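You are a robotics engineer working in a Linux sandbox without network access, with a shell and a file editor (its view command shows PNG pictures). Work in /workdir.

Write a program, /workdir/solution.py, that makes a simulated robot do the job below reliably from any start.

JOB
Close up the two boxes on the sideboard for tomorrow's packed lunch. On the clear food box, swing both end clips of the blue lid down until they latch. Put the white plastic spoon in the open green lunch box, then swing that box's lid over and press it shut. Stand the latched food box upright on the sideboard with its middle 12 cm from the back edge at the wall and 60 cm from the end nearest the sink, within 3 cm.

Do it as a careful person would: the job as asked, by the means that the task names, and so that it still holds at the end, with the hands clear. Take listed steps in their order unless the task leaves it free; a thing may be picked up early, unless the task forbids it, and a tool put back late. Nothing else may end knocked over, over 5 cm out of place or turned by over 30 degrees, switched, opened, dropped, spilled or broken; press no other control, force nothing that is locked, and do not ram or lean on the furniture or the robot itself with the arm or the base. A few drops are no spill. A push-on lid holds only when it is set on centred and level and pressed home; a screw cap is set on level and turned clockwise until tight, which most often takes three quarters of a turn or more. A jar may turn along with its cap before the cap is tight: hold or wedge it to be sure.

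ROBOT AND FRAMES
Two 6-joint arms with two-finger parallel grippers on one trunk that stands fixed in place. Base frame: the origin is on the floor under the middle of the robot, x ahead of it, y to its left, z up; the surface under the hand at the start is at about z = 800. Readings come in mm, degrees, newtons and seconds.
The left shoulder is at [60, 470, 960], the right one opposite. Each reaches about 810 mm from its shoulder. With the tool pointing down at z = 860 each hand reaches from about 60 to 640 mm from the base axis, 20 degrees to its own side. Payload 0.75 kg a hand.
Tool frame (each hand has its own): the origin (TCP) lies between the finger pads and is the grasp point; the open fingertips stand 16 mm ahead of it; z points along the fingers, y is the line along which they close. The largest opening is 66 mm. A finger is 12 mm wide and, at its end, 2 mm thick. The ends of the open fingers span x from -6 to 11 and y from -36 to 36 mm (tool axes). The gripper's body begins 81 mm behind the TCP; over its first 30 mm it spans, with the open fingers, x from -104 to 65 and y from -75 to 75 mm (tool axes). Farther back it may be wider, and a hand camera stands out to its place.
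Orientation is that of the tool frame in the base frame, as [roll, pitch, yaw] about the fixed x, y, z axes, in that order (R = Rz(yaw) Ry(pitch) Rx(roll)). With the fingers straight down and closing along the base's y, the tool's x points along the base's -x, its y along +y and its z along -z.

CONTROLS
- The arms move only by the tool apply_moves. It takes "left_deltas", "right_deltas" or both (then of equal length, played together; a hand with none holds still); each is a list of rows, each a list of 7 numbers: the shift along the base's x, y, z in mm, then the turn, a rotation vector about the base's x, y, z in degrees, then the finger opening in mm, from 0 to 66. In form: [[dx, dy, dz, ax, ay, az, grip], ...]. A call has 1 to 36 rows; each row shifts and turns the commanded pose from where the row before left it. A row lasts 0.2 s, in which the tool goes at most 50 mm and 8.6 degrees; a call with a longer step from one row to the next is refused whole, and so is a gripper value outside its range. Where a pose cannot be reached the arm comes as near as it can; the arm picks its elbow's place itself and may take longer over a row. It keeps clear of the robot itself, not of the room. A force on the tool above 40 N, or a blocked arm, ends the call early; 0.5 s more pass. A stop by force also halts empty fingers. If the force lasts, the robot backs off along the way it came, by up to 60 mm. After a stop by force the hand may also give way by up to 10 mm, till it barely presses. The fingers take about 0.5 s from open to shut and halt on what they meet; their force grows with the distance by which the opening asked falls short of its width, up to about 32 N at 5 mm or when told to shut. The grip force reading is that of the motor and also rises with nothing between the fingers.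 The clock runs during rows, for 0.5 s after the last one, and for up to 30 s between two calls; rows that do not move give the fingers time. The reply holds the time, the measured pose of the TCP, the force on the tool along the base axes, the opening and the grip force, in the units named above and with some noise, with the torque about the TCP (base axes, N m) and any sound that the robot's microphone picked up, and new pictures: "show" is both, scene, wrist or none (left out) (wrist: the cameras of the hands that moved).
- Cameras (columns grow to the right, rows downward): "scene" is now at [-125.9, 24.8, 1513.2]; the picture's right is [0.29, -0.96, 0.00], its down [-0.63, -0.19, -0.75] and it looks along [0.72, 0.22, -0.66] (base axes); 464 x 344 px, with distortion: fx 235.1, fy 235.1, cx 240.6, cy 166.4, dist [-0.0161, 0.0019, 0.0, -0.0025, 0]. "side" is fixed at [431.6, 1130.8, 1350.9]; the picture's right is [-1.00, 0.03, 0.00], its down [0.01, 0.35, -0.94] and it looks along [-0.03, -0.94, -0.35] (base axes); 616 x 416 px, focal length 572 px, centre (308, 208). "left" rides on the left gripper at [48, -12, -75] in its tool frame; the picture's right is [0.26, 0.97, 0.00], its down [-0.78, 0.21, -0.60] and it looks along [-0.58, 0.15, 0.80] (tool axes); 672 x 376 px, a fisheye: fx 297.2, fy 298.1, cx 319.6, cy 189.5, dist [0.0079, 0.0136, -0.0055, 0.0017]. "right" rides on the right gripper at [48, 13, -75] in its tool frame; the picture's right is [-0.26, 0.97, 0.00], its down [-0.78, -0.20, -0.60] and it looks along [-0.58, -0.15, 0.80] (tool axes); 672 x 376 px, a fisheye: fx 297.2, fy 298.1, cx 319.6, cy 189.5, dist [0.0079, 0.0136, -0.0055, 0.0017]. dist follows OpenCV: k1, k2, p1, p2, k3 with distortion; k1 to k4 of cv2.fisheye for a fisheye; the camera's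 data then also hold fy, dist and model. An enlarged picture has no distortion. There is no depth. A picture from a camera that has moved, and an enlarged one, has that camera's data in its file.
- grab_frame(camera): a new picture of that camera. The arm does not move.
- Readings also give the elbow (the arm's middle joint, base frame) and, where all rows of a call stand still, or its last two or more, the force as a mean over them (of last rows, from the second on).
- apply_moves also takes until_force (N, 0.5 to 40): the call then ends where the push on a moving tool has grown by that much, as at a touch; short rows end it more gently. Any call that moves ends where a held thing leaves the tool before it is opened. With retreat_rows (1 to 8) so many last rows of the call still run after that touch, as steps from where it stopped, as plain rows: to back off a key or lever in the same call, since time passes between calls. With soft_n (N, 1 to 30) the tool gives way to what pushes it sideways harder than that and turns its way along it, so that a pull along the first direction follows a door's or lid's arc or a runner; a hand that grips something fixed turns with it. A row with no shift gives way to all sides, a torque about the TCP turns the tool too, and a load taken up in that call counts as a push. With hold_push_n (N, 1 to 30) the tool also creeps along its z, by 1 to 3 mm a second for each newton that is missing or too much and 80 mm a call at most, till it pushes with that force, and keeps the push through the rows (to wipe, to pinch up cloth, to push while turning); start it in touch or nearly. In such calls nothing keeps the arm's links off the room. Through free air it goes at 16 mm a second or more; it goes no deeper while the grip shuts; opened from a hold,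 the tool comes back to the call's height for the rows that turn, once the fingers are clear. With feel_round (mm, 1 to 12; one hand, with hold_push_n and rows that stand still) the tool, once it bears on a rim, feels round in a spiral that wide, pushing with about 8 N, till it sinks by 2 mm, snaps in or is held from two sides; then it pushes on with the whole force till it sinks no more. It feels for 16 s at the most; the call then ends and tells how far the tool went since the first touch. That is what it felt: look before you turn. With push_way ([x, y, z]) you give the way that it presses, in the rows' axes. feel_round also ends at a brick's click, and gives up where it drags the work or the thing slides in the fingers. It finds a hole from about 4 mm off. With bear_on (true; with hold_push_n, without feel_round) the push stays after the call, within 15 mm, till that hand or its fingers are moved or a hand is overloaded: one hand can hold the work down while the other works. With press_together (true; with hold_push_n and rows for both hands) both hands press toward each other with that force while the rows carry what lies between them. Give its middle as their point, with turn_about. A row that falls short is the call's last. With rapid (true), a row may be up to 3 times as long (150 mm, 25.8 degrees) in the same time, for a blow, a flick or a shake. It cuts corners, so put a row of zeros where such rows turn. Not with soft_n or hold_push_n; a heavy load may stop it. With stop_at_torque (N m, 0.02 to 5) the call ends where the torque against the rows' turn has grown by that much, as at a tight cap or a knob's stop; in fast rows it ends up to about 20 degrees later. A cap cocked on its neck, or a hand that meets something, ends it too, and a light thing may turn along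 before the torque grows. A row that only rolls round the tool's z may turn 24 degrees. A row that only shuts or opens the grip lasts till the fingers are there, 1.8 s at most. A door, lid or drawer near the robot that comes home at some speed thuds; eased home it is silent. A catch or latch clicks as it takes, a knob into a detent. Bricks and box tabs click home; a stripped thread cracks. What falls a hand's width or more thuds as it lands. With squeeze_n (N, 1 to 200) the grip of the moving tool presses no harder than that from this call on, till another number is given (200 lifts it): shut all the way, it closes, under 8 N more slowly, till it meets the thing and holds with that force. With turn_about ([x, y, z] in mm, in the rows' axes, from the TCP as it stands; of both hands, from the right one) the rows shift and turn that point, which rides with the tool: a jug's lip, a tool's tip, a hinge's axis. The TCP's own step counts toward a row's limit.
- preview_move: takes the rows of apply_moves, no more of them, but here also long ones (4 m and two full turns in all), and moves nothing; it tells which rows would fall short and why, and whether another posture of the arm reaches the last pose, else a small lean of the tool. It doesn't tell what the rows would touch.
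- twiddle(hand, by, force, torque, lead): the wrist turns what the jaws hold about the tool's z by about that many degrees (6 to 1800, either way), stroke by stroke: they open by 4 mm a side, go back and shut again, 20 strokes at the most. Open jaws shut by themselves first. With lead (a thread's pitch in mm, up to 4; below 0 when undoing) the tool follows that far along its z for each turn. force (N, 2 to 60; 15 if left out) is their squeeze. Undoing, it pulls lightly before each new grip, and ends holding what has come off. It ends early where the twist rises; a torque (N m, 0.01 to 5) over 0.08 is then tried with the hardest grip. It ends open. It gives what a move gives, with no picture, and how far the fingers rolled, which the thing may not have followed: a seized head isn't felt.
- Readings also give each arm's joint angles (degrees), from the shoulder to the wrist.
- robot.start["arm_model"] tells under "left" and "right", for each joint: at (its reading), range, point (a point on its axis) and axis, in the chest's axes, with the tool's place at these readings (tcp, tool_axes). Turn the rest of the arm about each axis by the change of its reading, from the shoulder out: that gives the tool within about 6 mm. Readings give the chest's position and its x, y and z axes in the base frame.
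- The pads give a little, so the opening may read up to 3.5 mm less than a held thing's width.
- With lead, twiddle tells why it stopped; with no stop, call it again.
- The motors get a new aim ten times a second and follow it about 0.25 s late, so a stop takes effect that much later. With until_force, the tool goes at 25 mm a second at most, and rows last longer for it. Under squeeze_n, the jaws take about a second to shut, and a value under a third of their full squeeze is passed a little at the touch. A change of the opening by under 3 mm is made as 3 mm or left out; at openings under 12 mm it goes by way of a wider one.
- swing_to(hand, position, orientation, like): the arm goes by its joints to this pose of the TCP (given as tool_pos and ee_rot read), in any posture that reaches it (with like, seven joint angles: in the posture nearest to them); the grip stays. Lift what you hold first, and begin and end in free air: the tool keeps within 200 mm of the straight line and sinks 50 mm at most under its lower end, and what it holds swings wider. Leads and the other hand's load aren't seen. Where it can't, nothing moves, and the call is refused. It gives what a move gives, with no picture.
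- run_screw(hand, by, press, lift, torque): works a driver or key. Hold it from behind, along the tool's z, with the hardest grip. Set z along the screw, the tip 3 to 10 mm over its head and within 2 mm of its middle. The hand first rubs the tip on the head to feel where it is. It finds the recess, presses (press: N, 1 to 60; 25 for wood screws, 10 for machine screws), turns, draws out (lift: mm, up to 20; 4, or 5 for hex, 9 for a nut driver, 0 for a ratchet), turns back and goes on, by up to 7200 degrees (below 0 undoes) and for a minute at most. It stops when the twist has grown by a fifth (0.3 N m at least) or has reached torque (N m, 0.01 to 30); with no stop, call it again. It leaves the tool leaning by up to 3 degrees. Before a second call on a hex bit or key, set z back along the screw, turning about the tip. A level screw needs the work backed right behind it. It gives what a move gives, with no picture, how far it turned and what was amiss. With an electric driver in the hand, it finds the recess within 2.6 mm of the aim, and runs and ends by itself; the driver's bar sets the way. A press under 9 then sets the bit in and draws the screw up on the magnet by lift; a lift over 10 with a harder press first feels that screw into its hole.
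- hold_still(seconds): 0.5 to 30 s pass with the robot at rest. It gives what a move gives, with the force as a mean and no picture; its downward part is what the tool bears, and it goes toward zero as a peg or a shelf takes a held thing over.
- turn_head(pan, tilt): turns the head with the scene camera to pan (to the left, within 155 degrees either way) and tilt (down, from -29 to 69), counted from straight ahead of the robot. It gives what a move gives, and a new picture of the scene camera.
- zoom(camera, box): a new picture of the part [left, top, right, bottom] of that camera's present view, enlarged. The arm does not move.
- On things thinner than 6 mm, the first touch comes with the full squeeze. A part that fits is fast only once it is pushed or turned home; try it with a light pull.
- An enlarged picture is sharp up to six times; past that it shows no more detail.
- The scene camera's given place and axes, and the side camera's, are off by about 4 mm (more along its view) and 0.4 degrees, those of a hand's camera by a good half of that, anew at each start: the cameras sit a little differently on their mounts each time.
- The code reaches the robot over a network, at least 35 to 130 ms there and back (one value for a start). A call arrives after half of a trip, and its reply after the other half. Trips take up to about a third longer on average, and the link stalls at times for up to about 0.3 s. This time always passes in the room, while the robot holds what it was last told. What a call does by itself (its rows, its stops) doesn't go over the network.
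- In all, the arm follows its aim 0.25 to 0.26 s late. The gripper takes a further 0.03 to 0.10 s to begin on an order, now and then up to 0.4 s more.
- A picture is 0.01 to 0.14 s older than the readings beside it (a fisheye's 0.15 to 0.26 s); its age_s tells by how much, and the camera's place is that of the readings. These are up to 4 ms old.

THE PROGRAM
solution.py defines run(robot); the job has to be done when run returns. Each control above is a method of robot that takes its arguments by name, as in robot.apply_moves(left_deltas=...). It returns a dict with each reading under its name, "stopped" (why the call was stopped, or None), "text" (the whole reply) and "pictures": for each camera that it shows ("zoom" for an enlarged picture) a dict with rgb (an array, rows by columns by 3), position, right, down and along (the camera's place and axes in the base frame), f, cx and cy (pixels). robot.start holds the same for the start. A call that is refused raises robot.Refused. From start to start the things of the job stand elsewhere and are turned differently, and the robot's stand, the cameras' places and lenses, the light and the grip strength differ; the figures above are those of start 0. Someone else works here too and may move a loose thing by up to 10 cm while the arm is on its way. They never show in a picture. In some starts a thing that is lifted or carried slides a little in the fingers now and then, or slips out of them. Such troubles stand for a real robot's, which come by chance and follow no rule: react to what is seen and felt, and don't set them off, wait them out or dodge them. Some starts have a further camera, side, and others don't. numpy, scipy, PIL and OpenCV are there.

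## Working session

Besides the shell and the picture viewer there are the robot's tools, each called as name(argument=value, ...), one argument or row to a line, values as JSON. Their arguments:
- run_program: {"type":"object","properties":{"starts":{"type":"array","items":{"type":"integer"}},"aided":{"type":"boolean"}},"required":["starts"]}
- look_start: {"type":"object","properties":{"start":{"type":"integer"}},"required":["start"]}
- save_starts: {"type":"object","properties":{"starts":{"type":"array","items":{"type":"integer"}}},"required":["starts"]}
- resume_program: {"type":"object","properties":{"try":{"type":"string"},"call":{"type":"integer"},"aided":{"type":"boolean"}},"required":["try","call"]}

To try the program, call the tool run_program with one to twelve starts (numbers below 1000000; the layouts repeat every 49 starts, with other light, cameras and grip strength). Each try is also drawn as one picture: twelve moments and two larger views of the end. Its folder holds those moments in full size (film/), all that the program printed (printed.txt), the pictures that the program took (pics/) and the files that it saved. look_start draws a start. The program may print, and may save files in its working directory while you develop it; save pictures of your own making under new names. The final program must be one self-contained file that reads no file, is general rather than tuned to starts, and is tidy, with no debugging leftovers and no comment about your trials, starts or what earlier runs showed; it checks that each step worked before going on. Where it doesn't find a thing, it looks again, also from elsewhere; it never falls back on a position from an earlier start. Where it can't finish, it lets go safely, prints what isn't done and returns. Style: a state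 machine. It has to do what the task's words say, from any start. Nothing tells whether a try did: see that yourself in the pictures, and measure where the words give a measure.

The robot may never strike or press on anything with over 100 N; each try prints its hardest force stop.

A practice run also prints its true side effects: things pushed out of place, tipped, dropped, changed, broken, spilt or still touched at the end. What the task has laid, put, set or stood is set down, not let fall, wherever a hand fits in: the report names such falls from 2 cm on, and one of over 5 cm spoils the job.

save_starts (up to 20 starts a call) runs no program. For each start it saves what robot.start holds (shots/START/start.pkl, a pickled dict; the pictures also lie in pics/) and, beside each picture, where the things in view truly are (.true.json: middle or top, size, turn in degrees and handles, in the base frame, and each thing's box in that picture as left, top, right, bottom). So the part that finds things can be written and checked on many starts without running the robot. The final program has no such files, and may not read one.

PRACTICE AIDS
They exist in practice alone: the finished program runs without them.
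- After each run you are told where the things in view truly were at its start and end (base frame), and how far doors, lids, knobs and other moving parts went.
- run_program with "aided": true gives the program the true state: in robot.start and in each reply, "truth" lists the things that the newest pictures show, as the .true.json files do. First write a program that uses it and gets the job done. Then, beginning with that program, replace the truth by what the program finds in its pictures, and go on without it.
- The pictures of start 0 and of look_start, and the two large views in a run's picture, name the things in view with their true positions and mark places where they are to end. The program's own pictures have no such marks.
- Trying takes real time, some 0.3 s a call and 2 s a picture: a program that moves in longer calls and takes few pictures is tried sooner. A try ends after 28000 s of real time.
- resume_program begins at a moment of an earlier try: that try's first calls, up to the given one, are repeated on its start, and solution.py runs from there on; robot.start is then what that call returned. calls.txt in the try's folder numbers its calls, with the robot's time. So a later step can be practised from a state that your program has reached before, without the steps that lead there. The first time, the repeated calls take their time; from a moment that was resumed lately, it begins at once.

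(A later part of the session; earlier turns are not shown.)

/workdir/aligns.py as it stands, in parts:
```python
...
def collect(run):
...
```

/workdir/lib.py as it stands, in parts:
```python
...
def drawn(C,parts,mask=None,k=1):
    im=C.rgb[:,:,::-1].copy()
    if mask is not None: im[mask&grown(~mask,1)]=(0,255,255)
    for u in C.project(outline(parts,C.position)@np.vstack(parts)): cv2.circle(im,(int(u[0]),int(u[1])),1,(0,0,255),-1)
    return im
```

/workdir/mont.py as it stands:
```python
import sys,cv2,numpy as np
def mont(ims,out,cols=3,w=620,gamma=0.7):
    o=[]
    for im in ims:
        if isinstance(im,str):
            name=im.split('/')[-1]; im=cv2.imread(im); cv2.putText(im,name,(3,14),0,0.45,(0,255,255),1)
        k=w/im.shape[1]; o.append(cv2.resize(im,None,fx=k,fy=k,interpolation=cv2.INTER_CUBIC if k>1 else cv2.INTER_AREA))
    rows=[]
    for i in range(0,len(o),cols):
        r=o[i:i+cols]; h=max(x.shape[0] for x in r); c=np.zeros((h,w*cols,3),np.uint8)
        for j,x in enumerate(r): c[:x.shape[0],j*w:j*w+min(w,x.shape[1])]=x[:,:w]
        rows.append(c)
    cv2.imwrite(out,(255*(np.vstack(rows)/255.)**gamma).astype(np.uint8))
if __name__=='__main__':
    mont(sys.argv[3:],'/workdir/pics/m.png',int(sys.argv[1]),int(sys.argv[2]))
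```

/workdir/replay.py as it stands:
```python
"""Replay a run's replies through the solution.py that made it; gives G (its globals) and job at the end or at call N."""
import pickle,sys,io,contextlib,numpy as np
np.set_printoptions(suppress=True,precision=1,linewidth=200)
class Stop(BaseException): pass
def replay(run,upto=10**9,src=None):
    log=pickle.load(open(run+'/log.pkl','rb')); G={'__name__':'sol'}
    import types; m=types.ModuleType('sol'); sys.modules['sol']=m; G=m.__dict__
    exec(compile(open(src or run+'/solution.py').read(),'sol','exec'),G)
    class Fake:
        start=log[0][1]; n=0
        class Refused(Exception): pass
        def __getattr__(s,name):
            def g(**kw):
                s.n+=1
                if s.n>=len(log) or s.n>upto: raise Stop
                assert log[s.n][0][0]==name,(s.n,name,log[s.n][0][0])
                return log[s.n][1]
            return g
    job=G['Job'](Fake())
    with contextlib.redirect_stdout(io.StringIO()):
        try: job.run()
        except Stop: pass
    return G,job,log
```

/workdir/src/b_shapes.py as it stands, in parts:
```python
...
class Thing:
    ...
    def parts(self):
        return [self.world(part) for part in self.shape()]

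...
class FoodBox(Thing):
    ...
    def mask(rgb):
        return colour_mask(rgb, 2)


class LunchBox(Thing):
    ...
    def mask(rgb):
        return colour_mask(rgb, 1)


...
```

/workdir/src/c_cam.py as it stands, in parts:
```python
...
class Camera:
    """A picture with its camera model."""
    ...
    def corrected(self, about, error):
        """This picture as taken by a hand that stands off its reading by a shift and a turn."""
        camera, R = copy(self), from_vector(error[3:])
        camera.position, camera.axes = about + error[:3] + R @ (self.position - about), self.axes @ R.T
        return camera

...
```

run_program(
  starts=[147,148,102,106,111,123,127,129,133,124],
  aided=true,
)

```text
start 147: the program ran to its end; ended at 213 s after 111 calls; force stops 0; side effects: none; picture: runs/020_start147/film.png
truly, at the start (base frame, mm): left food box clip middle [450.0, -167.0, 863.0], turned to 100.0 degrees (shut 0.0, open 100.0); right food box clip middle [450.0, 27.0, 863.0], turned to 100.0 degrees (shut 0.0, open 100.0); plastic spoon middle [382.0, 255.0, 806.0], turned -20.0 degrees; lunch box middle [555.0, 191.0, 821.0], turned -87.0 degrees; lunch box lid middle [667.0, 197.0, 910.0], turned to 105.0 degrees (shut 0.0, open 105.0); food box middle [450.0, -70.0, 830.0], turned 90.0 degrees; sideboard top top [488.0, -150.0, 800.0], turned -90.0 degrees; napkin middle [449.0, -671.0, 801.0], its own corners [[297.0, -531.0, 801.0], [309.0, -812.0, 802.0], [592.0, -806.0, 801.0], [581.0, -524.0, 801.0]], 100% lying open; lid middle [450.0, -70.0, 859.0], turned 90.0 degrees; lid middle [598.0, -450.0, 907.0], turned -95.0 degrees; dial middle [640.0, -570.0, 848.0], turned to 0.0 degrees (shut 0.0, open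 355.0); kitchen timer middle [640.0, -570.0, 817.0], turned 90.0 degrees; tea tin middle [598.0, -450.0, 856.0], turned -95.0 degrees
truly, at the end (base frame, mm): left food box clip middle [573.0, -132.0, 852.0], turned to 0.0 degrees (shut 0.0, open 100.0); right food box clip middle [566.0, 38.0, 852.0], turned to 0.0 degrees (shut 0.0, open 100.0); plastic spoon middle [542.0, 196.0, 810.0], turned 116.0 degrees; lunch box middle [544.0, 196.0, 822.0], turned -83.0 degrees; lunch box lid middle [541.0, 196.0, 867.0], turned to -0.0 degrees (shut 0.0, open 105.0); food box middle [569.0, -47.0, 830.0], turned 93.0 degrees; sideboard top top [488.0, -150.0, 800.0], turned -90.0 degrees; lid middle [598.0, -450.0, 907.0], turned -95.0 degrees; napkin middle [449.0, -671.0, 801.0], its own corners [[297.0, -531.0, 801.0], [309.0, -812.0, 802.0], [592.0, -806.0, 801.0], [581.0, -524.0, 801.0]], 100% lying open; tea tin middle [598.0, -450.0, 856.0], turned -95.0 degrees; cereal bowl middle [600.0, 470.0, 834.0], turned 90.0 degrees; fragrant rice box middle [598.0, -310.0, 885.0], turned -90.0 degrees; dial middle [640.0, -570.0, 848.0], turned to 0.0 degrees (shut 0.0, open 355.0)
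truly, parts that move: left food box clip turns from 0 (shut) to 100 (open) degrees: 100 at the start, -0 to 100 on the way, 0 at the end; right food box clip turns from 0 (shut) to 100 (open) degrees: 100 at the start, -0 to 100 on the way, 0 at the end; lunch box lid turns from 0 (shut) to 105 (open) degrees: 105 at the start, -0 to 105 on the way, -0 at the end; dial turns from 0 (shut) to 355 (open) degrees: 0 at the start, 0 to 0 on the way, 0 at the end; top sideboard drawer slides from 0 (shut) to 308 (open) mm: 0 at the start, 0 to 0 on the way, 0 at the end; left sideboard door turns from 0 (shut) to 108 (open) degrees: 0 at the start, 0 to 0 on the way, 0 at the end

start 148: the program ran to its end; ended at 236 s after 128 calls; force stops 0; side effects: none; picture: runs/020_start148/film.png
truly, at the start (base frame, mm): left food box clip middle [550.0, -267.0, 863.0], turned to 100.0 degrees (shut 0.0, open 100.0); right food box clip middle [550.0, -73.0, 863.0], turned to 100.0 degrees (shut 0.0, open 100.0); plastic spoon middle [419.0, 143.0, 806.0], turned 118.0 degrees; lunch box middle [609.0, 147.0, 821.0], turned -102.0 degrees; lunch box lid middle [718.0, 124.0, 910.0], turned to 105.0 degrees (shut 0.0, open 105.0); food box middle [550.0, -170.0, 830.0], turned 90.0 degrees; lid middle [550.0, -170.0, 859.0], turned 90.0 degrees
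truly, at the end (base frame, mm): left food box clip middle [675.0, -239.0, 852.0], turned to 0.0 degrees (shut 0.0, open 100.0); right food box clip middle [659.0, -70.0, 852.0], turned to 0.0 degrees (shut 0.0, open 100.0); plastic spoon middle [611.0, 148.0, 810.0], turned 74.0 degrees; lunch box middle [603.0, 144.0, 821.0], turned -103.0 degrees; lunch box lid middle [601.0, 145.0, 867.0], turned to -0.0 degrees (shut 0.0, open 105.0); food box middle [667.0, -155.0, 830.0], turned 95.0 degrees; sideboard top top [588.0, -250.0, 800.0], turned -90.0 degrees; kettle switch middle [401.0, 853.0, 948.0], turned to 0.0 degrees (shut 0.0, open 14.0)
truly, parts that move: left food box clip turns from 0 (shut) to 100 (open) degrees: 100 at the start, 0 to 100 on the way, 0 at the end; right food box clip turns from 0 (shut) to 100 (open) degrees: 100 at the start, -0 to 100 on the way, 0 at the end; lunch box lid turns from 0 (shut) to 105 (open) degrees: 105 at the start, -0 to 105 on the way, -0 at the end; kettle switch turns from 0 (shut) to 14 (open) degrees: 0 at the start, 0 to 0 on the way, 0 at the end; top sideboard drawer slides from 0 (shut) to 308 (open) mm: 0 at the start, 0 to 0 on the way, 0 at the end; left sideboard door turns from 0 (shut) to 108 (open) degrees: 0 at the start, 0 to 0 on the way, 0 at the end

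start 102: the program ran to its end; ended at 191 s after 101 calls; force stops 0; side effects: none; picture: runs/020_start102/film.png
truly, at the start (base frame, mm): left food box clip middle [550.0, -267.0, 863.0], turned to 100.0 degrees (shut 0.0, open 100.0); right food box clip middle [550.0, -73.0, 863.0], turned to 100.0 degrees (shut 0.0, open 100.0); plastic spoon middle [440.0, 218.0, 806.0], turned 20.0 degrees; lunch box middle [664.0, 181.0, 821.0], turned -20.0 degrees; lunch box lid middle [701.0, 286.0, 910.0], turned to 105.0 degrees (shut 0.0, open 105.0); food box middle [550.0, -170.0, 830.0], turned 90.0 degrees; sideboard top top [588.0, -250.0, 800.0], turned -90.0 degrees; napkin middle [549.0, -771.0, 801.0], its own corners [[397.0, -631.0, 801.0], [409.0, -912.0, 802.0], [692.0, -906.0, 801.0], [681.0, -624.0, 801.0]], 100% lying open; lid middle [550.0, -170.0, 859.0], turned 90.0 degrees
truly, at the end (base frame, mm): left food box clip middle [678.0, -241.0, 852.0], turned to 0.0 degrees (shut 0.0, open 100.0); right food box clip middle [662.0, -72.0, 852.0], turned to 0.0 degrees (shut 0.0, open 100.0); plastic spoon middle [661.0, 183.0, 810.0], turned 125.0 degrees; lunch box middle [664.0, 183.0, 822.0], turned -20.0 degrees; lunch box lid middle [663.0, 180.0, 867.0], turned to -0.0 degrees (shut 0.0, open 105.0); food box middle [670.0, -157.0, 830.0], turned 95.0 degrees; sideboard top top [588.0, -250.0, 800.0], turned -90.0 degrees; kettle switch middle [401.0, 853.0, 948.0], turned to 0.0 degrees (shut 0.0, open 14.0)
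truly, parts that move: left food box clip turns from 0 (shut) to 100 (open) degrees: 100 at the start, -0 to 100 on the way, 0 at the end; right food box clip turns from 0 (shut) to 100 (open) degrees: 100 at the start, -0 to 100 on the way, 0 at the end; lunch box lid turns from 0 (shut) to 105 (open) degrees: 105 at the start, -0 to 105 on the way, -0 at the end; kettle switch turns from 0 (shut) to 14 (open) degrees: 0 at the start, 0 to 0 on the way, 0 at the end; top sideboard drawer slides from 0 (shut) to 308 (open) mm: 0 at the start, 0 to 0 on the way, 0 at the end; left sideboard door turns from 0 (shut) to 108 (open) degrees: 0 at the start, 0 to 0 on the way, 0 at the end

start 106: the program ran to its end; ended at 350 s after 211 calls; force stops 1, the hardest at 40 N; side effects: spoon on the floor; spoon was dropped, not set down; plastic spoon was let fall 102 cm into its place; picture: runs/020_start106/film.png
truly, at the start (base frame, mm): left food box clip middle [500.0, -267.0, 863.0], turned to 100.0 degrees (shut 0.0, open 100.0); right food box clip middle [500.0, -73.0, 863.0], turned to 100.0 degrees (shut 0.0, open 100.0); plastic spoon middle [379.0, 213.0, 806.0], turned 48.0 degrees; lunch box middle [540.0, 110.0, 821.0], turned 90.0 degrees; lunch box lid middle [428.0, 110.0, 910.0], turned to 105.0 degrees (shut 0.0, open 105.0); food box middle [500.0, -170.0, 830.0], turned 90.0 degrees; lid middle [500.0, -170.0, 859.0], turned 90.0 degrees
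truly, at the end (base frame, mm): left food box clip middle [464.0, -332.0, 852.0], turned to 0.0 degrees (shut 0.0, open 100.0); right food box clip middle [452.0, -162.0, 852.0], turned to 0.0 degrees (shut 0.0, open 100.0); plastic spoon middle [372.0, 659.0, 5.0], turned -155.0 degrees; lunch box middle [540.0, 110.0, 821.0], turned 90.0 degrees; lunch box lid middle [428.0, 110.0, 910.0], turned to 105.0 degrees (shut 0.0, open 105.0); food box middle [458.0, -247.0, 830.0], turned 94.0 degrees; sideboard top top [538.0, -250.0, 800.0], turned -90.0 degrees; lid middle [458.0, -247.0, 859.0], turned 94.0 degrees; kettle switch middle [351.0, 853.0, 948.0], turned to 0.0 degrees (shut 0.0, open 14.0); lid middle [648.0, -550.0, 907.0], turned -95.0 degrees; fragrant rice box middle [648.0, -410.0, 885.0], turned -90.0 degrees; tea tin middle [648.0, -550.0, 856.0], turned -95.0 degrees; napkin middle [499.0, -771.0, 801.0], its own corners [[347.0, -631.0, 801.0], [359.0, -912.0, 802.0], [642.0, -906.0, 801.0], [631.0, -624.0, 801.0]], 100% lying open; kettle middle [448.0, 877.0, 1024.0], turned -90.0 degrees
truly, parts that move: left food box clip turns from 0 (shut) to 100 (open) degrees: 100 at the start, -0 to 100 on the way, 0 at the end; right food box clip turns from 0 (shut) to 100 (open) degrees: 100 at the start, -0 to 100 on the way, 0 at the end; lunch box lid turns from 0 (shut) to 105 (open) degrees: 105 at the start, 105 to 105 on the way, 105 at the end; kettle switch turns from 0 (shut) to 14 (open) degrees: 0 at the start, 0 to 0 on the way, 0 at the end; top sideboard drawer slides from 0 (shut) to 308 (open) mm: 0 at the start, 0 to 0 on the way, 0 at the end; dial turns from 0 (shut) to 355 (open) degrees: 0 at the start, 0 to 0 on the way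, 0 at the end; left sideboard door turns from 0 (shut) to 108 (open) degrees: 0 at the start, 0 to 0 on the way, 0 at the end

start 111: the program ran to its end; ended at 230 s after 117 calls; force stops 0; side effects: none; picture: runs/020_start111/film.png
truly, at the start (base frame, mm): left food box clip middle [550.0, -267.0, 863.0], turned to 100.0 degrees (shut 0.0, open 100.0); right food box clip middle [550.0, -73.0, 863.0], turned to 100.0 degrees (shut 0.0, open 100.0); plastic spoon middle [455.0, 92.0, 806.0], turned 118.0 degrees; lunch box middle [654.0, 73.0, 821.0], turned 152.0 degrees; lunch box lid middle [601.0, -25.0, 910.0], turned to 105.0 degrees (shut 0.0, open 105.0); food box middle [550.0, -170.0, 830.0], turned 90.0 degrees; sideboard top top [588.0, -250.0, 800.0], turned -90.0 degrees; lid middle [550.0, -170.0, 859.0], turned 90.0 degrees
truly, at the end (base frame, mm): left food box clip middle [670.0, -234.0, 852.0], turned to 0.0 degrees (shut 0.0, open 100.0); right food box clip middle [665.0, -64.0, 852.0], turned to 0.0 degrees (shut 0.0, open 100.0); plastic spoon middle [646.0, 81.0, 810.0], turned 124.0 degrees; lunch box middle [655.0, 72.0, 821.0], turned 152.0 degrees; lunch box lid middle [656.0, 74.0, 867.0], turned to -0.0 degrees (shut 0.0, open 105.0); food box middle [667.0, -149.0, 830.0], turned 92.0 degrees; sideboard top top [588.0, -250.0, 800.0], turned -90.0 degrees; kettle switch middle [401.0, 853.0, 948.0], turned to 0.0 degrees (shut 0.0, open 14.0)
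truly, parts that move: left food box clip turns from 0 (shut) to 100 (open) degrees: 100 at the start, -0 to 100 on the way, 0 at the end; right food box clip turns from 0 (shut) to 100 (open) degrees: 100 at the start, -0 to 100 on the way, 0 at the end; lunch box lid turns from 0 (shut) to 105 (open) degrees: 105 at the start, -0 to 105 on the way, -0 at the end; kettle switch turns from 0 (shut) to 14 (open) degrees: 0 at the start, 0 to 0 on the way, 0 at the end; top sideboard drawer slides from 0 (shut) to 308 (open) mm: 0 at the start, 0 to 0 on the way, 0 at the end; left sideboard door turns from 0 (shut) to 108 (open) degrees: 0 at the start, 0 to 0 on the way, 0 at the end

start 123: the program ran to its end; ended at 213 s after 100 calls; force stops 0; side effects: none; picture: runs/020_start123/film.png
truly, at the start (base frame, mm): left food box clip middle [550.0, -267.0, 863.0], turned to 100.0 degrees (shut 0.0, open 100.0); right food box clip middle [550.0, -72.0, 863.0], turned to 100.0 degrees (shut 0.0, open 100.0); plastic spoon middle [415.0, 82.0, 806.0], turned -96.0 degrees; lunch box middle [614.0, 158.0, 821.0], turned 64.0 degrees; lunch box lid middle [513.0, 207.0, 910.0], turned to 105.0 degrees (shut 0.0, open 105.0); food box middle [550.0, -170.0, 830.0], turned 90.0 degrees; sideboard top top [588.0, -250.0, 800.0], turned -90.0 degrees; lid middle [550.0, -170.0, 859.0], turned 90.0 degrees
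truly, at the end (base frame, mm): left food box clip middle [480.0, -254.0, 852.0], turned to 0.0 degrees (shut 0.0, open 100.0); right food box clip middle [492.0, -85.0, 852.0], turned to 0.0 degrees (shut 0.0, open 100.0); plastic spoon middle [415.0, 82.0, 806.0], turned -96.0 degrees; lunch box middle [614.0, 158.0, 821.0], turned 64.0 degrees; lunch box lid middle [513.0, 207.0, 910.0], turned to 105.0 degrees (shut 0.0, open 105.0); food box middle [486.0, -170.0, 830.0], turned 86.0 degrees; sideboard top top [588.0, -250.0, 800.0], turned -90.0 degrees; kettle switch middle [401.0, 853.0, 948.0], turned to 0.0 degrees (shut 0.0, open 14.0); lid middle [486.0, -170.0, 859.0], turned 86.0 degrees
truly, parts that move: left food box clip turns from 0 (shut) to 100 (open) degrees: 100 at the start, -0 to 100 on the way, 0 at the end; right food box clip turns from 0 (shut) to 100 (open) degrees: 100 at the start, 0 to 100 on the way, 0 at the end; lunch box lid turns from 0 (shut) to 105 (open) degrees: 105 at the start, 105 to 105 on the way, 105 at the end; kettle switch turns from 0 (shut) to 14 (open) degrees: 0 at the start, 0 to 0 on the way, 0 at the end; top sideboard drawer slides from 0 (shut) to 308 (open) mm: 0 at the start, 0 to 0 on the way, 0 at the end

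start 127: the program ran to its end; ended at 198 s after 125 calls; force stops 0; side effects: none; picture: runs/020_start127/film.png
truly, at the start (base frame, mm): left food box clip middle [500.0, -267.0, 863.0], turned to 100.0 degrees (shut 0.0, open 100.0); right food box clip middle [500.0, -72.0, 863.0], turned to 100.0 degrees (shut 0.0, open 100.0); plastic spoon middle [428.0, 16.0, 806.0], turned -121.0 degrees; lunch box middle [607.0, 131.0, 821.0], turned 88.0 degrees; lunch box lid middle [495.0, 135.0, 910.0], turned to 105.0 degrees (shut 0.0, open 105.0); food box middle [500.0, -170.0, 830.0], turned 90.0 degrees; sideboard top top [538.0, -250.0, 800.0], turned -90.0 degrees; lid middle [500.0, -170.0, 859.0], turned 90.0 degrees
truly, at the end (base frame, mm): left food box clip middle [435.0, -292.0, 852.0], turned to 0.0 degrees (shut 0.0, open 100.0); right food box clip middle [410.0, -124.0, 852.0], turned to 0.0 degrees (shut 0.0, open 100.0); plastic spoon middle [433.0, 12.0, 806.0], turned -126.0 degrees; lunch box middle [607.0, 131.0, 821.0], turned 88.0 degrees; lunch box lid middle [495.0, 135.0, 910.0], turned to 105.0 degrees (shut 0.0, open 105.0); food box middle [423.0, -208.0, 830.0], turned 98.0 degrees; sideboard top top [538.0, -250.0, 800.0], turned -90.0 degrees; lid middle [423.0, -208.0, 859.0], turned 98.0 degrees; lid middle [648.0, -550.0, 907.0], turned -95.0 degrees; kettle switch middle [351.0, 853.0, 948.0], turned to 0.0 degrees (shut 0.0, open 14.0); fragrant rice box middle [648.0, -410.0, 885.0], turned -90.0 degrees; tea tin middle [648.0, -550.0, 856.0], turned -95.0 degrees; napkin middle [500.0, -771.0, 801.0], its own corners [[347.0, -631.0, 801.0], [359.0, -912.0, 802.0], [643.0, -905.0,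 801.0], [631.0, -624.0, 801.0]], 100% lying open
truly, parts that move: left food box clip turns from 0 (shut) to 100 (open) degrees: 100 at the start, -0 to 100 on the way, 0 at the end; right food box clip turns from 0 (shut) to 100 (open) degrees: 100 at the start, -0 to 100 on the way, 0 at the end; lunch box lid turns from 0 (shut) to 105 (open) degrees: 105 at the start, 105 to 105 on the way, 105 at the end; kettle switch turns from 0 (shut) to 14 (open) degrees: 0 at the start, 0 to 0 on the way, 0 at the end; top sideboard drawer slides from 0 (shut) to 308 (open) mm: 0 at the start, 0 to 0 on the way, 0 at the end; dial turns from 0 (shut) to 355 (open) degrees: 0 at the start, 0 to 0 on the way, 0 at the end; left sideboard door turns from 0 (shut) to 108 (open) degrees: 0 at the start, 0 to 0 on the way, 0 at the end

start 129: the program ran to its end; ended at 128 s after 53 calls; force stops 0; side effects: none; picture: runs/020_start129/film.png
truly, at the start (base frame, mm): left food box clip middle [450.0, -167.0, 863.0], turned to 100.0 degrees (shut 0.0, open 100.0); right food box clip middle [450.0, 27.0, 863.0], turned to 100.0 degrees (shut 0.0, open 100.0); plastic spoon middle [320.0, 197.0, 806.0], turned -71.0 degrees; lunch box middle [511.0, 189.0, 821.0], turned -102.0 degrees; lunch box lid middle [620.0, 166.0, 910.0], turned to 105.0 degrees (shut 0.0, open 105.0); food box middle [450.0, -70.0, 830.0], turned 90.0 degrees; sideboard top top [488.0, -150.0, 800.0], turned -90.0 degrees; lid middle [450.0, -70.0, 859.0], turned 90.0 degrees; fragrant rice box middle [598.0, -310.0, 885.0], turned -90.0 degrees
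truly, at the end (base frame, mm): left food box clip middle [450.0, -167.0, 863.0], turned to 100.0 degrees (shut 0.0, open 100.0); right food box clip middle [450.0, 27.0, 863.0], turned to 100.0 degrees (shut 0.0, open 100.0); plastic spoon middle [320.0, 197.0, 806.0], turned -71.0 degrees; lunch box middle [511.0, 189.0, 821.0], turned -102.0 degrees; lunch box lid middle [620.0, 166.0, 910.0], turned to 105.0 degrees (shut 0.0, open 105.0); food box middle [450.0, -70.0, 830.0], turned 90.0 degrees; sideboard top top [488.0, -150.0, 800.0], turned -90.0 degrees; lid middle [598.0, -450.0, 907.0], turned -95.0 degrees; napkin middle [449.0, -671.0, 801.0], its own corners [[297.0, -531.0, 801.0], [309.0, -812.0, 802.0], [592.0, -806.0, 801.0], [581.0, -524.0, 801.0]], 100% lying open; tea tin middle [598.0, -450.0, 856.0], turned -95.0 degrees; cereal bowl middle [600.0, 470.0, 834.0], turned 90.0 degrees; fragrant rice box middle [598.0, -310.0, 885.0], turned -90.0 degrees; dial middle [640.0, -570.0, 848.0], turned to 0.0 degrees (shut 0.0, open 355.0); kitchen timer middle [640.0, -570.0, 817.0], turned 90.0 degrees
truly, parts that move: left food box clip turns from 0 (shut) to 100 (open) degrees: 100 at the start, 100 to 100 on the way, 100 at the end; right food box clip turns from 0 (shut) to 100 (open) degrees: 100 at the start, 100 to 100 on the way, 100 at the end; lunch box lid turns from 0 (shut) to 105 (open) degrees: 105 at the start, 105 to 105 on the way, 105 at the end; dial turns from 0 (shut) to 355 (open) degrees: 0 at the start, 0 to 0 on the way, 0 at the end; top sideboard drawer slides from 0 (shut) to 308 (open) mm: 0 at the start, 0 to 0 on the way, 0 at the end

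start 133: the program ran to its end; ended at 158 s after 84 calls; force stops 0; side effects: none; picture: runs/020_start133/film.png
truly, at the start (base frame, mm): left food box clip middle [500.0, -217.0, 863.0], turned to 100.0 degrees (shut 0.0, open 100.0); right food box clip middle [500.0, -23.0, 863.0], turned to 100.0 degrees (shut 0.0, open 100.0); plastic spoon middle [420.0, 318.0, 806.0], turned -65.0 degrees; lunch box middle [575.0, 127.0, 821.0], turned -91.0 degrees; lunch box lid middle [687.0, 125.0, 910.0], turned to 105.0 degrees (shut 0.0, open 105.0); food box middle [500.0, -120.0, 830.0], turned 90.0 degrees; sideboard top top [538.0, -200.0, 800.0], turned -90.0 degrees; lid middle [500.0, -120.0, 859.0], turned 90.0 degrees; fragrant rice box middle [648.0, -360.0, 885.0], turned -90.0 degrees
truly, at the end (base frame, mm): left food box clip middle [497.0, -207.0, 852.0], turned to 0.0 degrees (shut 0.0, open 100.0); right food box clip middle [495.0, -37.0, 852.0], turned to 0.0 degrees (shut 0.0, open 100.0); plastic spoon middle [420.0, 318.0, 806.0], turned -65.0 degrees; lunch box middle [575.0, 127.0, 821.0], turned -91.0 degrees; lunch box lid middle [687.0, 125.0, 910.0], turned to 105.0 degrees (shut 0.0, open 105.0); food box middle [496.0, -122.0, 830.0], turned 91.0 degrees; sideboard top top [538.0, -200.0, 800.0], turned -90.0 degrees; lid middle [648.0, -500.0, 907.0], turned -95.0 degrees; fragrant rice box middle [648.0, -360.0, 885.0], turned -90.0 degrees; napkin middle [499.0, -721.0, 801.0], its own corners [[347.0, -581.0, 801.0], [359.0, -862.0, 802.0], [642.0, -856.0, 801.0], [631.0, -574.0, 801.0]], 100% lying open; kettle switch middle [351.0, 903.0, 948.0], turned to 0.0 degrees (shut 0.0, open 14.0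); tea tin middle [648.0, -500.0, 856.0], turned -95.0 degrees; cereal bowl middle [650.0, 420.0, 834.0], turned 90.0 degrees; lid middle [496.0, -122.0, 859.0], turned 91.0 degrees
truly, parts that move: left food box clip turns from 0 (shut) to 100 (open) degrees: 100 at the start, -0 to 100 on the way, 0 at the end; right food box clip turns from 0 (shut) to 100 (open) degrees: 100 at the start, -0 to 100 on the way, 0 at the end; lunch box lid turns from 0 (shut) to 105 (open) degrees: 105 at the start, 105 to 105 on the way, 105 at the end; kettle switch turns from 0 (shut) to 14 (open) degrees: 0 at the start, 0 to 0 on the way, 0 at the end; top sideboard drawer slides from 0 (shut) to 308 (open) mm: 0 at the start, 0 to 0 on the way, 0 at the end; dial turns from 0 (shut) to 355 (open) degrees: 0 at the start, 0 to 0 on the way, 0 at the end; left sideboard door turns from 0 (shut) to 108 (open) degrees: 0 at the start, 0 to 0 on the way, 0 at the end

start 124: the program ran to its end; ended at 236 s after 127 calls; force stops 0; side effects: none; picture: runs/020_start124/film.png
truly, at the start (base frame, mm): left food box clip middle [500.0, -317.0, 863.0], turned to 100.0 degrees (shut 0.0, open 100.0); right food box clip middle [500.0, -123.0, 863.0], turned to 100.0 degrees (shut 0.0, open 100.0); plastic spoon middle [389.0, 227.0, 806.0], turned 54.0 degrees; lunch box middle [582.0, 18.0, 821.0], turned -31.0 degrees; lunch box lid middle [639.0, 114.0, 910.0], turned to 105.0 degrees (shut 0.0, open 105.0); food box middle [500.0, -220.0, 830.0], turned 90.0 degrees; sideboard top top [538.0, -300.0, 800.0], turned -90.0 degrees; lid middle [500.0, -220.0, 859.0], turned 90.0 degrees
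truly, at the end (base frame, mm): left food box clip middle [623.0, -281.0, 852.0], turned to 0.0 degrees (shut 0.0, open 100.0); right food box clip middle [620.0, -111.0, 852.0], turned to 0.0 degrees (shut 0.0, open 100.0); plastic spoon middle [578.0, 37.0, 810.0], turned 177.0 degrees; lunch box middle [585.0, 22.0, 821.0], turned -31.0 degrees; lunch box lid middle [584.0, 20.0, 867.0], turned to -0.0 degrees (shut 0.0, open 105.0); food box middle [622.0, -196.0, 830.0], turned 91.0 degrees; sideboard top top [538.0, -300.0, 800.0], turned -90.0 degrees; kettle switch middle [351.0, 803.0, 948.0], turned to 0.0 degrees (shut 0.0, open 14.0); kettle middle [448.0, 827.0, 1024.0], turned -90.0 degrees; fragrant rice box middle [648.0, -460.0, 885.0], turned -90.0 degrees; lid middle [648.0, -600.0, 907.0], turned -95.0 degrees; kettle lid middle [449.0, 855.0, 1125.0], turned to -0.0 degrees (shut 0.0, open 82.0); tea tin middle [648.0, -600.0, 856.0], turned -95.0 degrees
truly, parts that move: left food box clip turns from 0 (shut) to 100 (open) degrees: 100 at the start, 0 to 100 on the way, 0 at the end; right food box clip turns from 0 (shut) to 100 (open) degrees: 100 at the start, -0 to 100 on the way, 0 at the end; lunch box lid turns from 0 (shut) to 105 (open) degrees: 105 at the start, 0 to 105 on the way, -0 at the end; kettle switch turns from 0 (shut) to 14 (open) degrees: 0 at the start, 0 to 0 on the way, 0 at the end; kettle lid turns from 0 (shut) to 82 (open) degrees: -0 at the start, -0 to -0 on the way, -0 at the end; top sideboard drawer slides from 0 (shut) to 308 (open) mm: 0 at the start, 0 to 0 on the way, 0 at the end; left sideboard door turns from 0 (shut) to 108 (open) degrees: 0 at the start, 0 to 0 on the way, 0 at the end
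```

```bash
cd /workdir && python3 brief.py 020 | cut -c1-900
```

```text
020_start102 S LATCH [make room food box [-30. 40. 0.]] LATCH [make room food box [0. 0. 0.]] <#32 click> <#35 click> LATCH TAKE LAY SWING [make room lunch box [0. 0. 0.]] SWING PRESS <#84p20 click> PRESS return_lunch_box [off home [-1. -2. 0.] 1] STAND [off [162.6 -19.9 0. ]] STAND [off [5.1 2.4 0. ]] [The job is done.]
      F[550,-170,830] y90 t0 L[664,181,821] y-20 t0 S[440,218,806] y20 t0 c100.0 c100.0 LL105.0 
      F[670,-157,830] y95 t0 L[664,183,822] y-20 t0 S[661,183,810] y125 t0 c0.0 c0.0 LL-0.0
020_start106 S LATCH [make room food box [-60. -80. 0.]] LATCH [make room food box [0. 0. 0.]] LATCH [make room food box [30. 0. 0.]] LATCH [make room food box [0. 0. 0.]] <#68 click> <#70 click> <#70 stop 4 (left hand): F 40 N> LATCH TAKE LAY TAKE <#101 thud, thud> [Looking again: the spoon is not to be seen.] TAKE [Looking again: the spoon is not to be seen.] TAKE [Looking again: the spoon is not to be seen.] TAKE [Looking again: the spoon is not to be seen.] TAKE [Looking again: the spoon is not to be seen.] TAKE [Looking again: the spoon is not to be seen.] [Not done: putting the spoon in the lunch box; shutting the lunch box; standing the food box in its place.]
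      F[500,-170,830] y90 t0 L[540,110,821] y90 t0 S[379,213,806] y48 t0 c100.0 c100.0 LL105.0 
      F[458,-247,830] y94 t0 L[540,110,821] y90 t0 S[372,659,5] y-155 t179 c0.0 c0.0 LL105.0
020_start111 S LATCH [make room food box [-60. 80. 0.]] LATCH [make room food box [0. 0. 0.]] <#33 click> <#34 click> LATCH TAKE [Looking again: the spoon is not where it was.] TAKE LAY SWING [make room lunch box [0. 0. 0.]] SWING PRESS <#88p12 click> PRESS return_lunch_box [off home [-0.8 1.2 0. ] 0] STAND [off [189.3 -58.5 0. ]] STAND [off [10.9 0.3 0. ]] STAND [off [ 4.8 -0.2 0. ]] [The job is done.]
      F[550,-170,830] y90 t0 L[654,73,821] y152 t0 S[455,92,806] y118 t0 c100.0 c100.0 LL105.0 
      F[667,-149,830] y92 t0 L[655,72,821] y152 t0 S[646,81,810] y124 t0 c0.0 c0.0 LL-0.0
020_start123 S LATCH [make room food box [-60. 0. 0.]] LATCH [make room food box [0. 0. 0.]] <#33 click> <#34 click> LATCH TAKE [Looking again: the spoon is not where it was.] TAKE [Looking again: the spoon is not where it was.] TAKE [Looking again: the spoon is not where it was.] TAKE [Looking again: the spoon is not where it was.] TAKE [Looking again: the spoon is not where it was.] TAKE [Looking again: the spoon is not where it was.] TAKE [Looking again: the spoon is not where it was.] [Not done: putting the spoon in the lunch box; shutting the lunch box; standing the food box in its place.]
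      F[550,-170,830] y90 t0 L[614,158,821] y64 t0 S[415,82,806] y-96 t0 c100.0 c100.0 LL105.0 
      F[486,-170,830] y86 t0 L[614,158,821] y64 t0 S[415,82,806] y-96 t0 c0.0 c0.0 LL105.0
020_start124 S LATCH [make room food box [-30. 40. 0.]] LATCH [make room food box [0. 0. 0.]] <#32 click> <#33 click> LATCH TAKE LAY SWING [make room lunch box [0. 0. 0.]] SWING PRESS <#82p12 click> PRESS return_lunch_box [off home [-3.6 -4.8 0. ] 0] STAND [off [156.8 -27.5 0. ]] STAND [off [ 5.3 -11.6 0. ]] STAND [off [ 1.9 -10.4 0. ]] STAND [off [ 1.5 -6.5 0. ]] [The job is done.]
      F[500,-220,830] y90 t0 L[582,18,821] y-31 t0 S[389,227,806] y54 t0 c100.0 c100.0 LL105.0 
      F[622,-196,830] y91 t0 L[585,22,821] y-31 t0 S[578,37,810] y177 t0 c0.0 c0.0 LL-0.0
020_start127 S LATCH [make room food box [-60. -40. 0.]] LATCH [make room food box [0. 0. 0.]] <#36 click> <#39 click> LATCH TAKE LAY <#56 left hand out of reach, approached as far as the arm can: row 21 (row 21: the arm is stret> [Looking again: the lunch box is not where it was.] LAY [Looking again: the lunch box is not to be seen.] LAY [Looking again: the lunch box is not to be seen.] LAY [Looking again: the lunch box is not to be seen.] LAY [Looking again: the lunch box is not to be seen.] LAY [Looking again: the lunch box is not to be seen.] LAY [Looking again: the lunch box is not to be seen.] [Not done: putting the spoon in the lunch box; shutting the lunch box; standing the food box in its place.]
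      F[500,-170,830] y90 t0 L[607,131,821] y88 t0 S[428,16,806] y-121 t0 c100.0 c100.0 LL105.0 
      F[423,-208,830] y98 t0 L[607,131,821] y88 t0 S[433,12,806] y-126 t0 c0.0 c0.0 LL105.0
020_start129 S LATCH [make room food box [0. 0. 0.]] [Looking again: the food box is not where it was.] LATCH [make room food box [0. 0. 0.]] [Looking again: the food box is not where it was.] LATCH [make room food box [0. 0. 0.]] [Looking again: the food box is not where it was.] LATCH [make room food box [0. 0. 0.]] [Looking again: the food box is not where it was.] LATCH [make room food box [0. 0. 0.]] [Looking again: the food box is not where it was.] LATCH [make room food box [0. 0. 0.]] [Looking again: the food box is not where it was.] LATCH [make room food box [0. 0. 0.]] [Looking again: the food box is not where it was.] [Not done: latching the food box; putting the spoon in the lunch box; shutting the lunch box; standing the food]
      F[450,-70,830] y90 t0 L[511,189,821] y-102 t0 S[320,197,806] y-71 t0 c100.0 c100.0 LL105.0 
      F[450,-70,830] y90 t0 L[511,189,821] y-102 t0 S[320,197,806] y-71 t0 c100.0 c100.0 LL105.0
020_start133 S LATCH [make room food box [0. 0. 0.]] <#21 click> <#22 click> LATCH TAKE [Looking again: the spoon is not where it was.] TAKE [Looking again: the spoon is not where it was.] TAKE [Looking again: the spoon is not where it was.] TAKE [Looking again: the spoon is not where it was.] TAKE [Looking again: the spoon is not where it was.] TAKE [Looking again: the spoon is not where it was.] TAKE [Looking again: the spoon is not where it was.] [Not done: putting the spoon in the lunch box; shutting the lunch box; standing the food box in its place.]
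      F[500,-120,830] y90 t0 L[575,127,821] y-91 t0 S[420,318,806] y-65 t0 c100.0 c100.0 LL105.0 
      F[496,-122,830] y91 t0 L[575,127,821] y-91 t0 S[420,318,806] y-65 t0 c0.0 c0.0 LL105.0
020_start147 S LATCH [make room food box [0. 0. 0.]] <#20 click> <#21 click> LATCH TAKE LAY SWING [make room lunch box [-120. -40. 0.]] SWING [make room lunch box [0. 0. 0.]] SWING PRESS <#80p12 click> PRESS return_lunch_box [off home [104.5 43.9 0. ] -11] return_lunch_box [off home [ 9.8 -6.5 0. ] -4] STAND [off [128. 16.6 0. ]] STAND [off [ 1.9 -7.7 0. ]] [The job is done.]
      F[450,-70,830] y90 t0 L[555,191,821] y-87 t0 S[382,255,806] y-20 t0 c100.0 c100.0 LL105.0 
      F[569,-47,830] y93 t0 L[544,196,822] y-83 t0 S[542,196,810] y116 t0 c0.0 c0.0 LL-0.0
020_start148 S LATCH [make room food box [-30. 40. 0.]] LATCH [make room food box [0. 0. 0.]] <#34 click> <#38 click> LATCH TAKE LAY SWING [make room lunch box [-120. 40. 0.]] SWING [make room lunch box [0. 0. 0.]] SWING PRESS <#98p12 click> PRESS return_lunch_box [off home [127.1 -41.1 0. ] -1] return_lunch_box [off home [4.6 2. 0. ] 1] STAND [off [165. -24.6 0. ]] STAND [off [7.1 3.9 0. ]] [The job is done.]
      F[550,-170,830] y90 t0 L[609,147,821] y-102 t0 S[419,143,806] y118 t0 c100.0 c100.0 LL105.0 
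      F[667,-155,830] y95 t0 L[603,144,821] y-103 t0 S[611,148,810] y74 t0 c0.0 c0.0 LL-0.0
```

```bash
cd /workdir && cat aligns.py; for s in 123 133 129 111; do echo "## $s"; grep -B1 "^align" runs/020_start$s/out.txt | grep -v "^--" | awk '/^#/{n=$1} /^align/{print n,$0}' | awk 'NR<=14' | tail -n 9 | cut -c1-130; done
```

```text
"""Collect every align problem of a run (sight, model, start, spread) into align.pkl-like list in memory; draw them."""
from replay import *
import cv2,types
from mont import mont
def collect(run):
    log=pickle.load(open(run+'/log.pkl','rb')); m=types.ModuleType('sol'); sys.modules['sol']=m; G=m.__dict__
    exec(compile(open(run+'/solution.py').read(),'sol','exec'),G); out=[]
    J=G['Job']; old=J.align
    def align(self,arm,thing,*a):
        rec=dict(start=arm.error.copy(),thing=(type(thing).__name__,thing.state),hand=arm.name,p=arm.p,R=arm.R,held=[self.load.points@arm.R.T+arm.p] if self.load else [])
        try: return old(self,arm,thing,*a)
        finally:
            n=self.body.robot.n
            if n<len(log):
                pic=log[n][1]['pictures'][arm.name]; rec.update(n=n,pic=pic,error=arm.error.copy(),blockers=self.blockers(G['Camera'](pic)),q=arm.q); out.append(rec)
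    J.align=align
    class Fake:
        start=log[0][1]; n=0
        class Refused(Exception): pass
        def __getattr__(s,name):
            def g(**kw):
                s.n+=1
                if s.n>=len(log): raise Stop
                return log[s.n][1]
            return g
    with contextlib.redirect_stdout(io.StringIO()):
        try: J(Fake()).run()
        except Stop: pass
    pickle.dump(out,open(run+'/aligns.pkl','wb')); return out
if __name__=='__main__':
    import os
    run=sys.argv[1]; A=pickle.load(open(run+'/aligns.pkl','rb')) if os.path.exists(run+'/aligns.pkl') else collect(run)
    from lib import *
    ims=[]
    for a in A:
        if len(sys.argv)>2 and str(a['n']) not in sys.argv[2:]: continue
        th=globals()[a['thing'][0]](a['thing'][1]); C=Camera(a['pic']); im=drawn(C.corrected(a['p'],a['error']),th.parts(),th.mask(C.rgb))
        cv2.putText(im,str(a['n']),(5,20),0,0.7,(255,255,255),2); ims.append(im)
    mont(ims,'pics/m.png',2,672)
## 123
#25 align right food box [  6.1 -10.9  -1.   -0.   -3.8   0.7] 0.98 0.46 [   6.   34.   87.   52.   63. -103.]
#43 align left spoon [ 9.3 -0.4  3.   0.2 -1.1 -0.1] 0.96 0.37 [ -57.   68.   28.   12.   89. -143.]
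#45 align left spoon [ 8.9 -0.5  3.   0.2 -1.1 -0.5] 0.57 0.56 [ -54.   54.   51.   12.   79. -143.]
#52 align left spoon [ 9.7 -0.4  2.5  0.3 -1.1  0.1] 0.95 0.40 [ -57.   68.   27.   13.   90. -144.]
#54 align left spoon [ 9.3 -0.5  2.1  0.3 -1.  -0.3] 0.61 0.55 [ -54.   54.   51.   12.   78. -142.]
#61 align left spoon [ 9.8 -0.5  2.5  0.2 -1.  -0.1] 0.96 0.37 [ -57.   68.   28.   13.   89. -143.]
#63 align left spoon [ 9.4 -0.5  2.3  0.3 -1.  -0.4] 0.57 0.55 [ -54.   54.   51.   12.   78. -143.]
#70 align left spoon [ 9.4 -0.2  2.6  0.4 -1.   0.1] 0.96 0.40 [ -57.   68.   27.   13.   90. -144.]
#72 align left spoon [ 9.3 -0.4  2.6  0.5 -1.  -0.4] 0.59 0.51 [ -54.   54.   51.   11.   78. -143.]
## 133
#33 align left spoon [ 5.1 -3.8  3.7  0.9 -0.   0.1] 0.33 0.56 [ -27.   33.   88.    6.   67. -145.]
#40 align left spoon [ 5.1 -3.5  3.   0.5 -0.1  0.1] 0.96 0.57 [ -34.   49.   65.   11.   87. -151.]
#42 align left spoon [ 4.7 -3.   3.5  0.6 -0.   0.1] 0.38 0.58 [ -27.   33.   88.    6.   68. -144.]
#49 align left spoon [ 4.6 -3.1  1.8  0.7 -0.  -0.2] 0.59 0.58 [ -34.   50.   63.   11.   88. -151.]
#56 align left spoon [ 5.1 -3.7  3.4  0.9 -0.5  0.3] 0.95 0.61 [ -34.   50.   63.   12.   88. -151.]
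#58 align left spoon [ 4.3 -3.2  3.7  1.  -0.4  0.2] 0.37 0.54 [ -27.   33.   88.    5.   68. -144.]
#65 align left spoon [ 5.5 -3.7  2.8  0.8  0.1  0.1] 0.96 0.57 [ -34.   50.   63.   11.   87. -151.]
#67 align left spoon [ 5.  -3.2  3.3  0.9  0.1 -0. ] 0.34 0.54 [ -27.   32.   88.    6.   67. -144.]
#74 align left spoon [ 5.6 -3.7  2.9  0.8 -0.1  0.2] 0.61 0.62 [ -34.   49.   64.   11.   87. -151.]
## 129
#24 align right food box [  0.9 -14.1   3.7   2.8  -0.2   1. ] 0.79 0.79 [  16.   35.   96.   72.   59. -120.]
#30 align left food box [ 1.5  4.   7.  -1.7  2.4  4.1] 0.98 0.68 [-35.  43.  78. -65.  46.  97.]
#31 align right food box [ -0.3 -16.7   3.8   3.7   0.4   0.5] 0.78 0.84 [  16.   35.   96.   72.   59. -120.]
#37 align left food box [ 1.8  3.8  7.3 -1.7  2.4  3.8] 0.98 0.69 [-35.  44.  77. -65.  46.  97.]
#38 align right food box [  0.1 -16.2   3.7   3.7   0.1   0.8] 0.79 0.82 [  16.   35.   96.   71.   59. -120.]
#44 align left food box [ 2.1  4.1  7.2 -1.6  2.5  3.7] 0.98 0.68 [-35.  43.  78. -65.  46.  97.]
#45 align right food box [  0.7 -14.5   2.6   3.9   0.2   0.7] 0.78 0.79 [  16.   35.   96.   72.   59. -120.]
#51 align left food box [ 2.2  4.3  7.5 -1.5  2.6  3.8] 0.98 0.68 [-35.  44.  77. -65.  46.  97.]
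#52 align right food box [ -0.8 -16.9   4.1   3.8   0.5   0.1] 0.78 0.82 [  16.   35.   96.   72.   59. -120.]
## 111
#26 align right food box [ -5.  -10.8  -0.5  -0.5  -0.    1.5] 0.98 0.42 [  16.   37.   83.   54.   57. -102.]
#43 align left spoon [-23.8  -8.5  -1.7  -0.3   1.4  -2.3] 0.22 0.29 [ -32.   35.   98.  -41.   32. -120.]
#50 align left spoon [-0.6 -0.4  6.2  0.2  0.7  2.7] 0.94 0.45 [ -22.   31.  105.  -45.   35. -107.]
#52 align left spoon [-2.2 -1.6  7.   0.2  1.   3.6] 0.90 0.58 [ -25.   33.   96.  -41.   38. -113.]
#58 align left lunch box [-2.4  3.6  0.2 -1.6  4.6  2.6] 0.97 0.27 [ -34.   64.   23.   -9.   48. -143.]
#60 align left lunch box [-1.8  3.4  0.6 -1.6  4.3  3. ] 0.98 0.11 [ -35.   65.   33.    5.   45. -151.]
#68 align left lunch box [-2.9 -1.7  2.  -3.   2.7  4.7] 0.99 0.46 [-35.  55.  40.   0.  62.   3.]
#74 align left lunch box [ 3.2 12.3 -4.7 -3.6  2.4  4.1] 0.99 0.51 [ -70.   56.   57.   84.   62. -106.]
#76 align left lunch box [ 4.2 11.8 -4.7 -3.9  2.4  4. ] 0.98 0.37 [ -67.   59.   50.   86.   58. -100.]
```

```bash
cd /workdir && cat > av.py <<'EOF'
"""av.py RUN:CALL ... -> overlays in pics/m.png"""
import sys,os,pickle,cv2
args=sys.argv[1:]; sys.argv=sys.argv[:1]
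import aligns
from lib import *
from mont import mont
ims=[]
for a in args:
    run,ns=a.split(':'); run='runs/'+run
    A=pickle.load(open(run+'/aligns.pkl','rb')) if os.path.exists(run+'/aligns.pkl') else aligns.collect(run)
    for a in A:
        if str(a['n']) in ns.split(','):
            th=globals()[a['thing'][0]](a['thing'][1]); C=Camera(a['pic']); im=drawn(C.corrected(a['p'],a['error']),th.parts(),th.mask(C.rgb))
            cv2.putText(im,run[-8:]+' '+str(a['n']),(5,20),0,0.7,(255,255,255),2); ims.append(im)
mont(ims,'pics/m.png',2,672)
EOF
cat lib.py | head -40; python3 av.py 020_start123:43,45 020_start133:40,42 020_start129:24,30 020_start111:43,50
```

```text
import glob,pickle,time,sys
for f in sorted(glob.glob('/workdir/src/[a-y]_*.py')): exec(compile(open(f).read(),f,'exec'))
from mont import mont
np.set_printoptions(suppress=True,precision=1,linewidth=200)
def truth_of(r):
    return {t['name']:t for t in r.get('truth',[]) if not(t['name']=='lid' and t['size'][0]<100)}
def things_of(T):
    f,l,s=T['food box'],T['lunch box'],T['plastic spoon']
    return FoodBox([*f['centre'][:2],f['yaw'],T['left food box clip']['now'],T['right food box clip']['now']]),LunchBox([*l['centre'][:2],l['yaw'],T['lunch box lid']['now']]),Spoon([*s['centre'][:2],s['yaw']])
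def drawn(C,parts,mask=None,k=1):
    im=C.rgb[:,:,::-1].copy()
    if mask is not None: im[mask&grown(~mask,1)]=(0,255,255)
    for u in C.project(outline(parts,C.position)@np.vstack(parts)): cv2.circle(im,(int(u[0]),int(u[1])),1,(0,0,255),-1)
    return im
```

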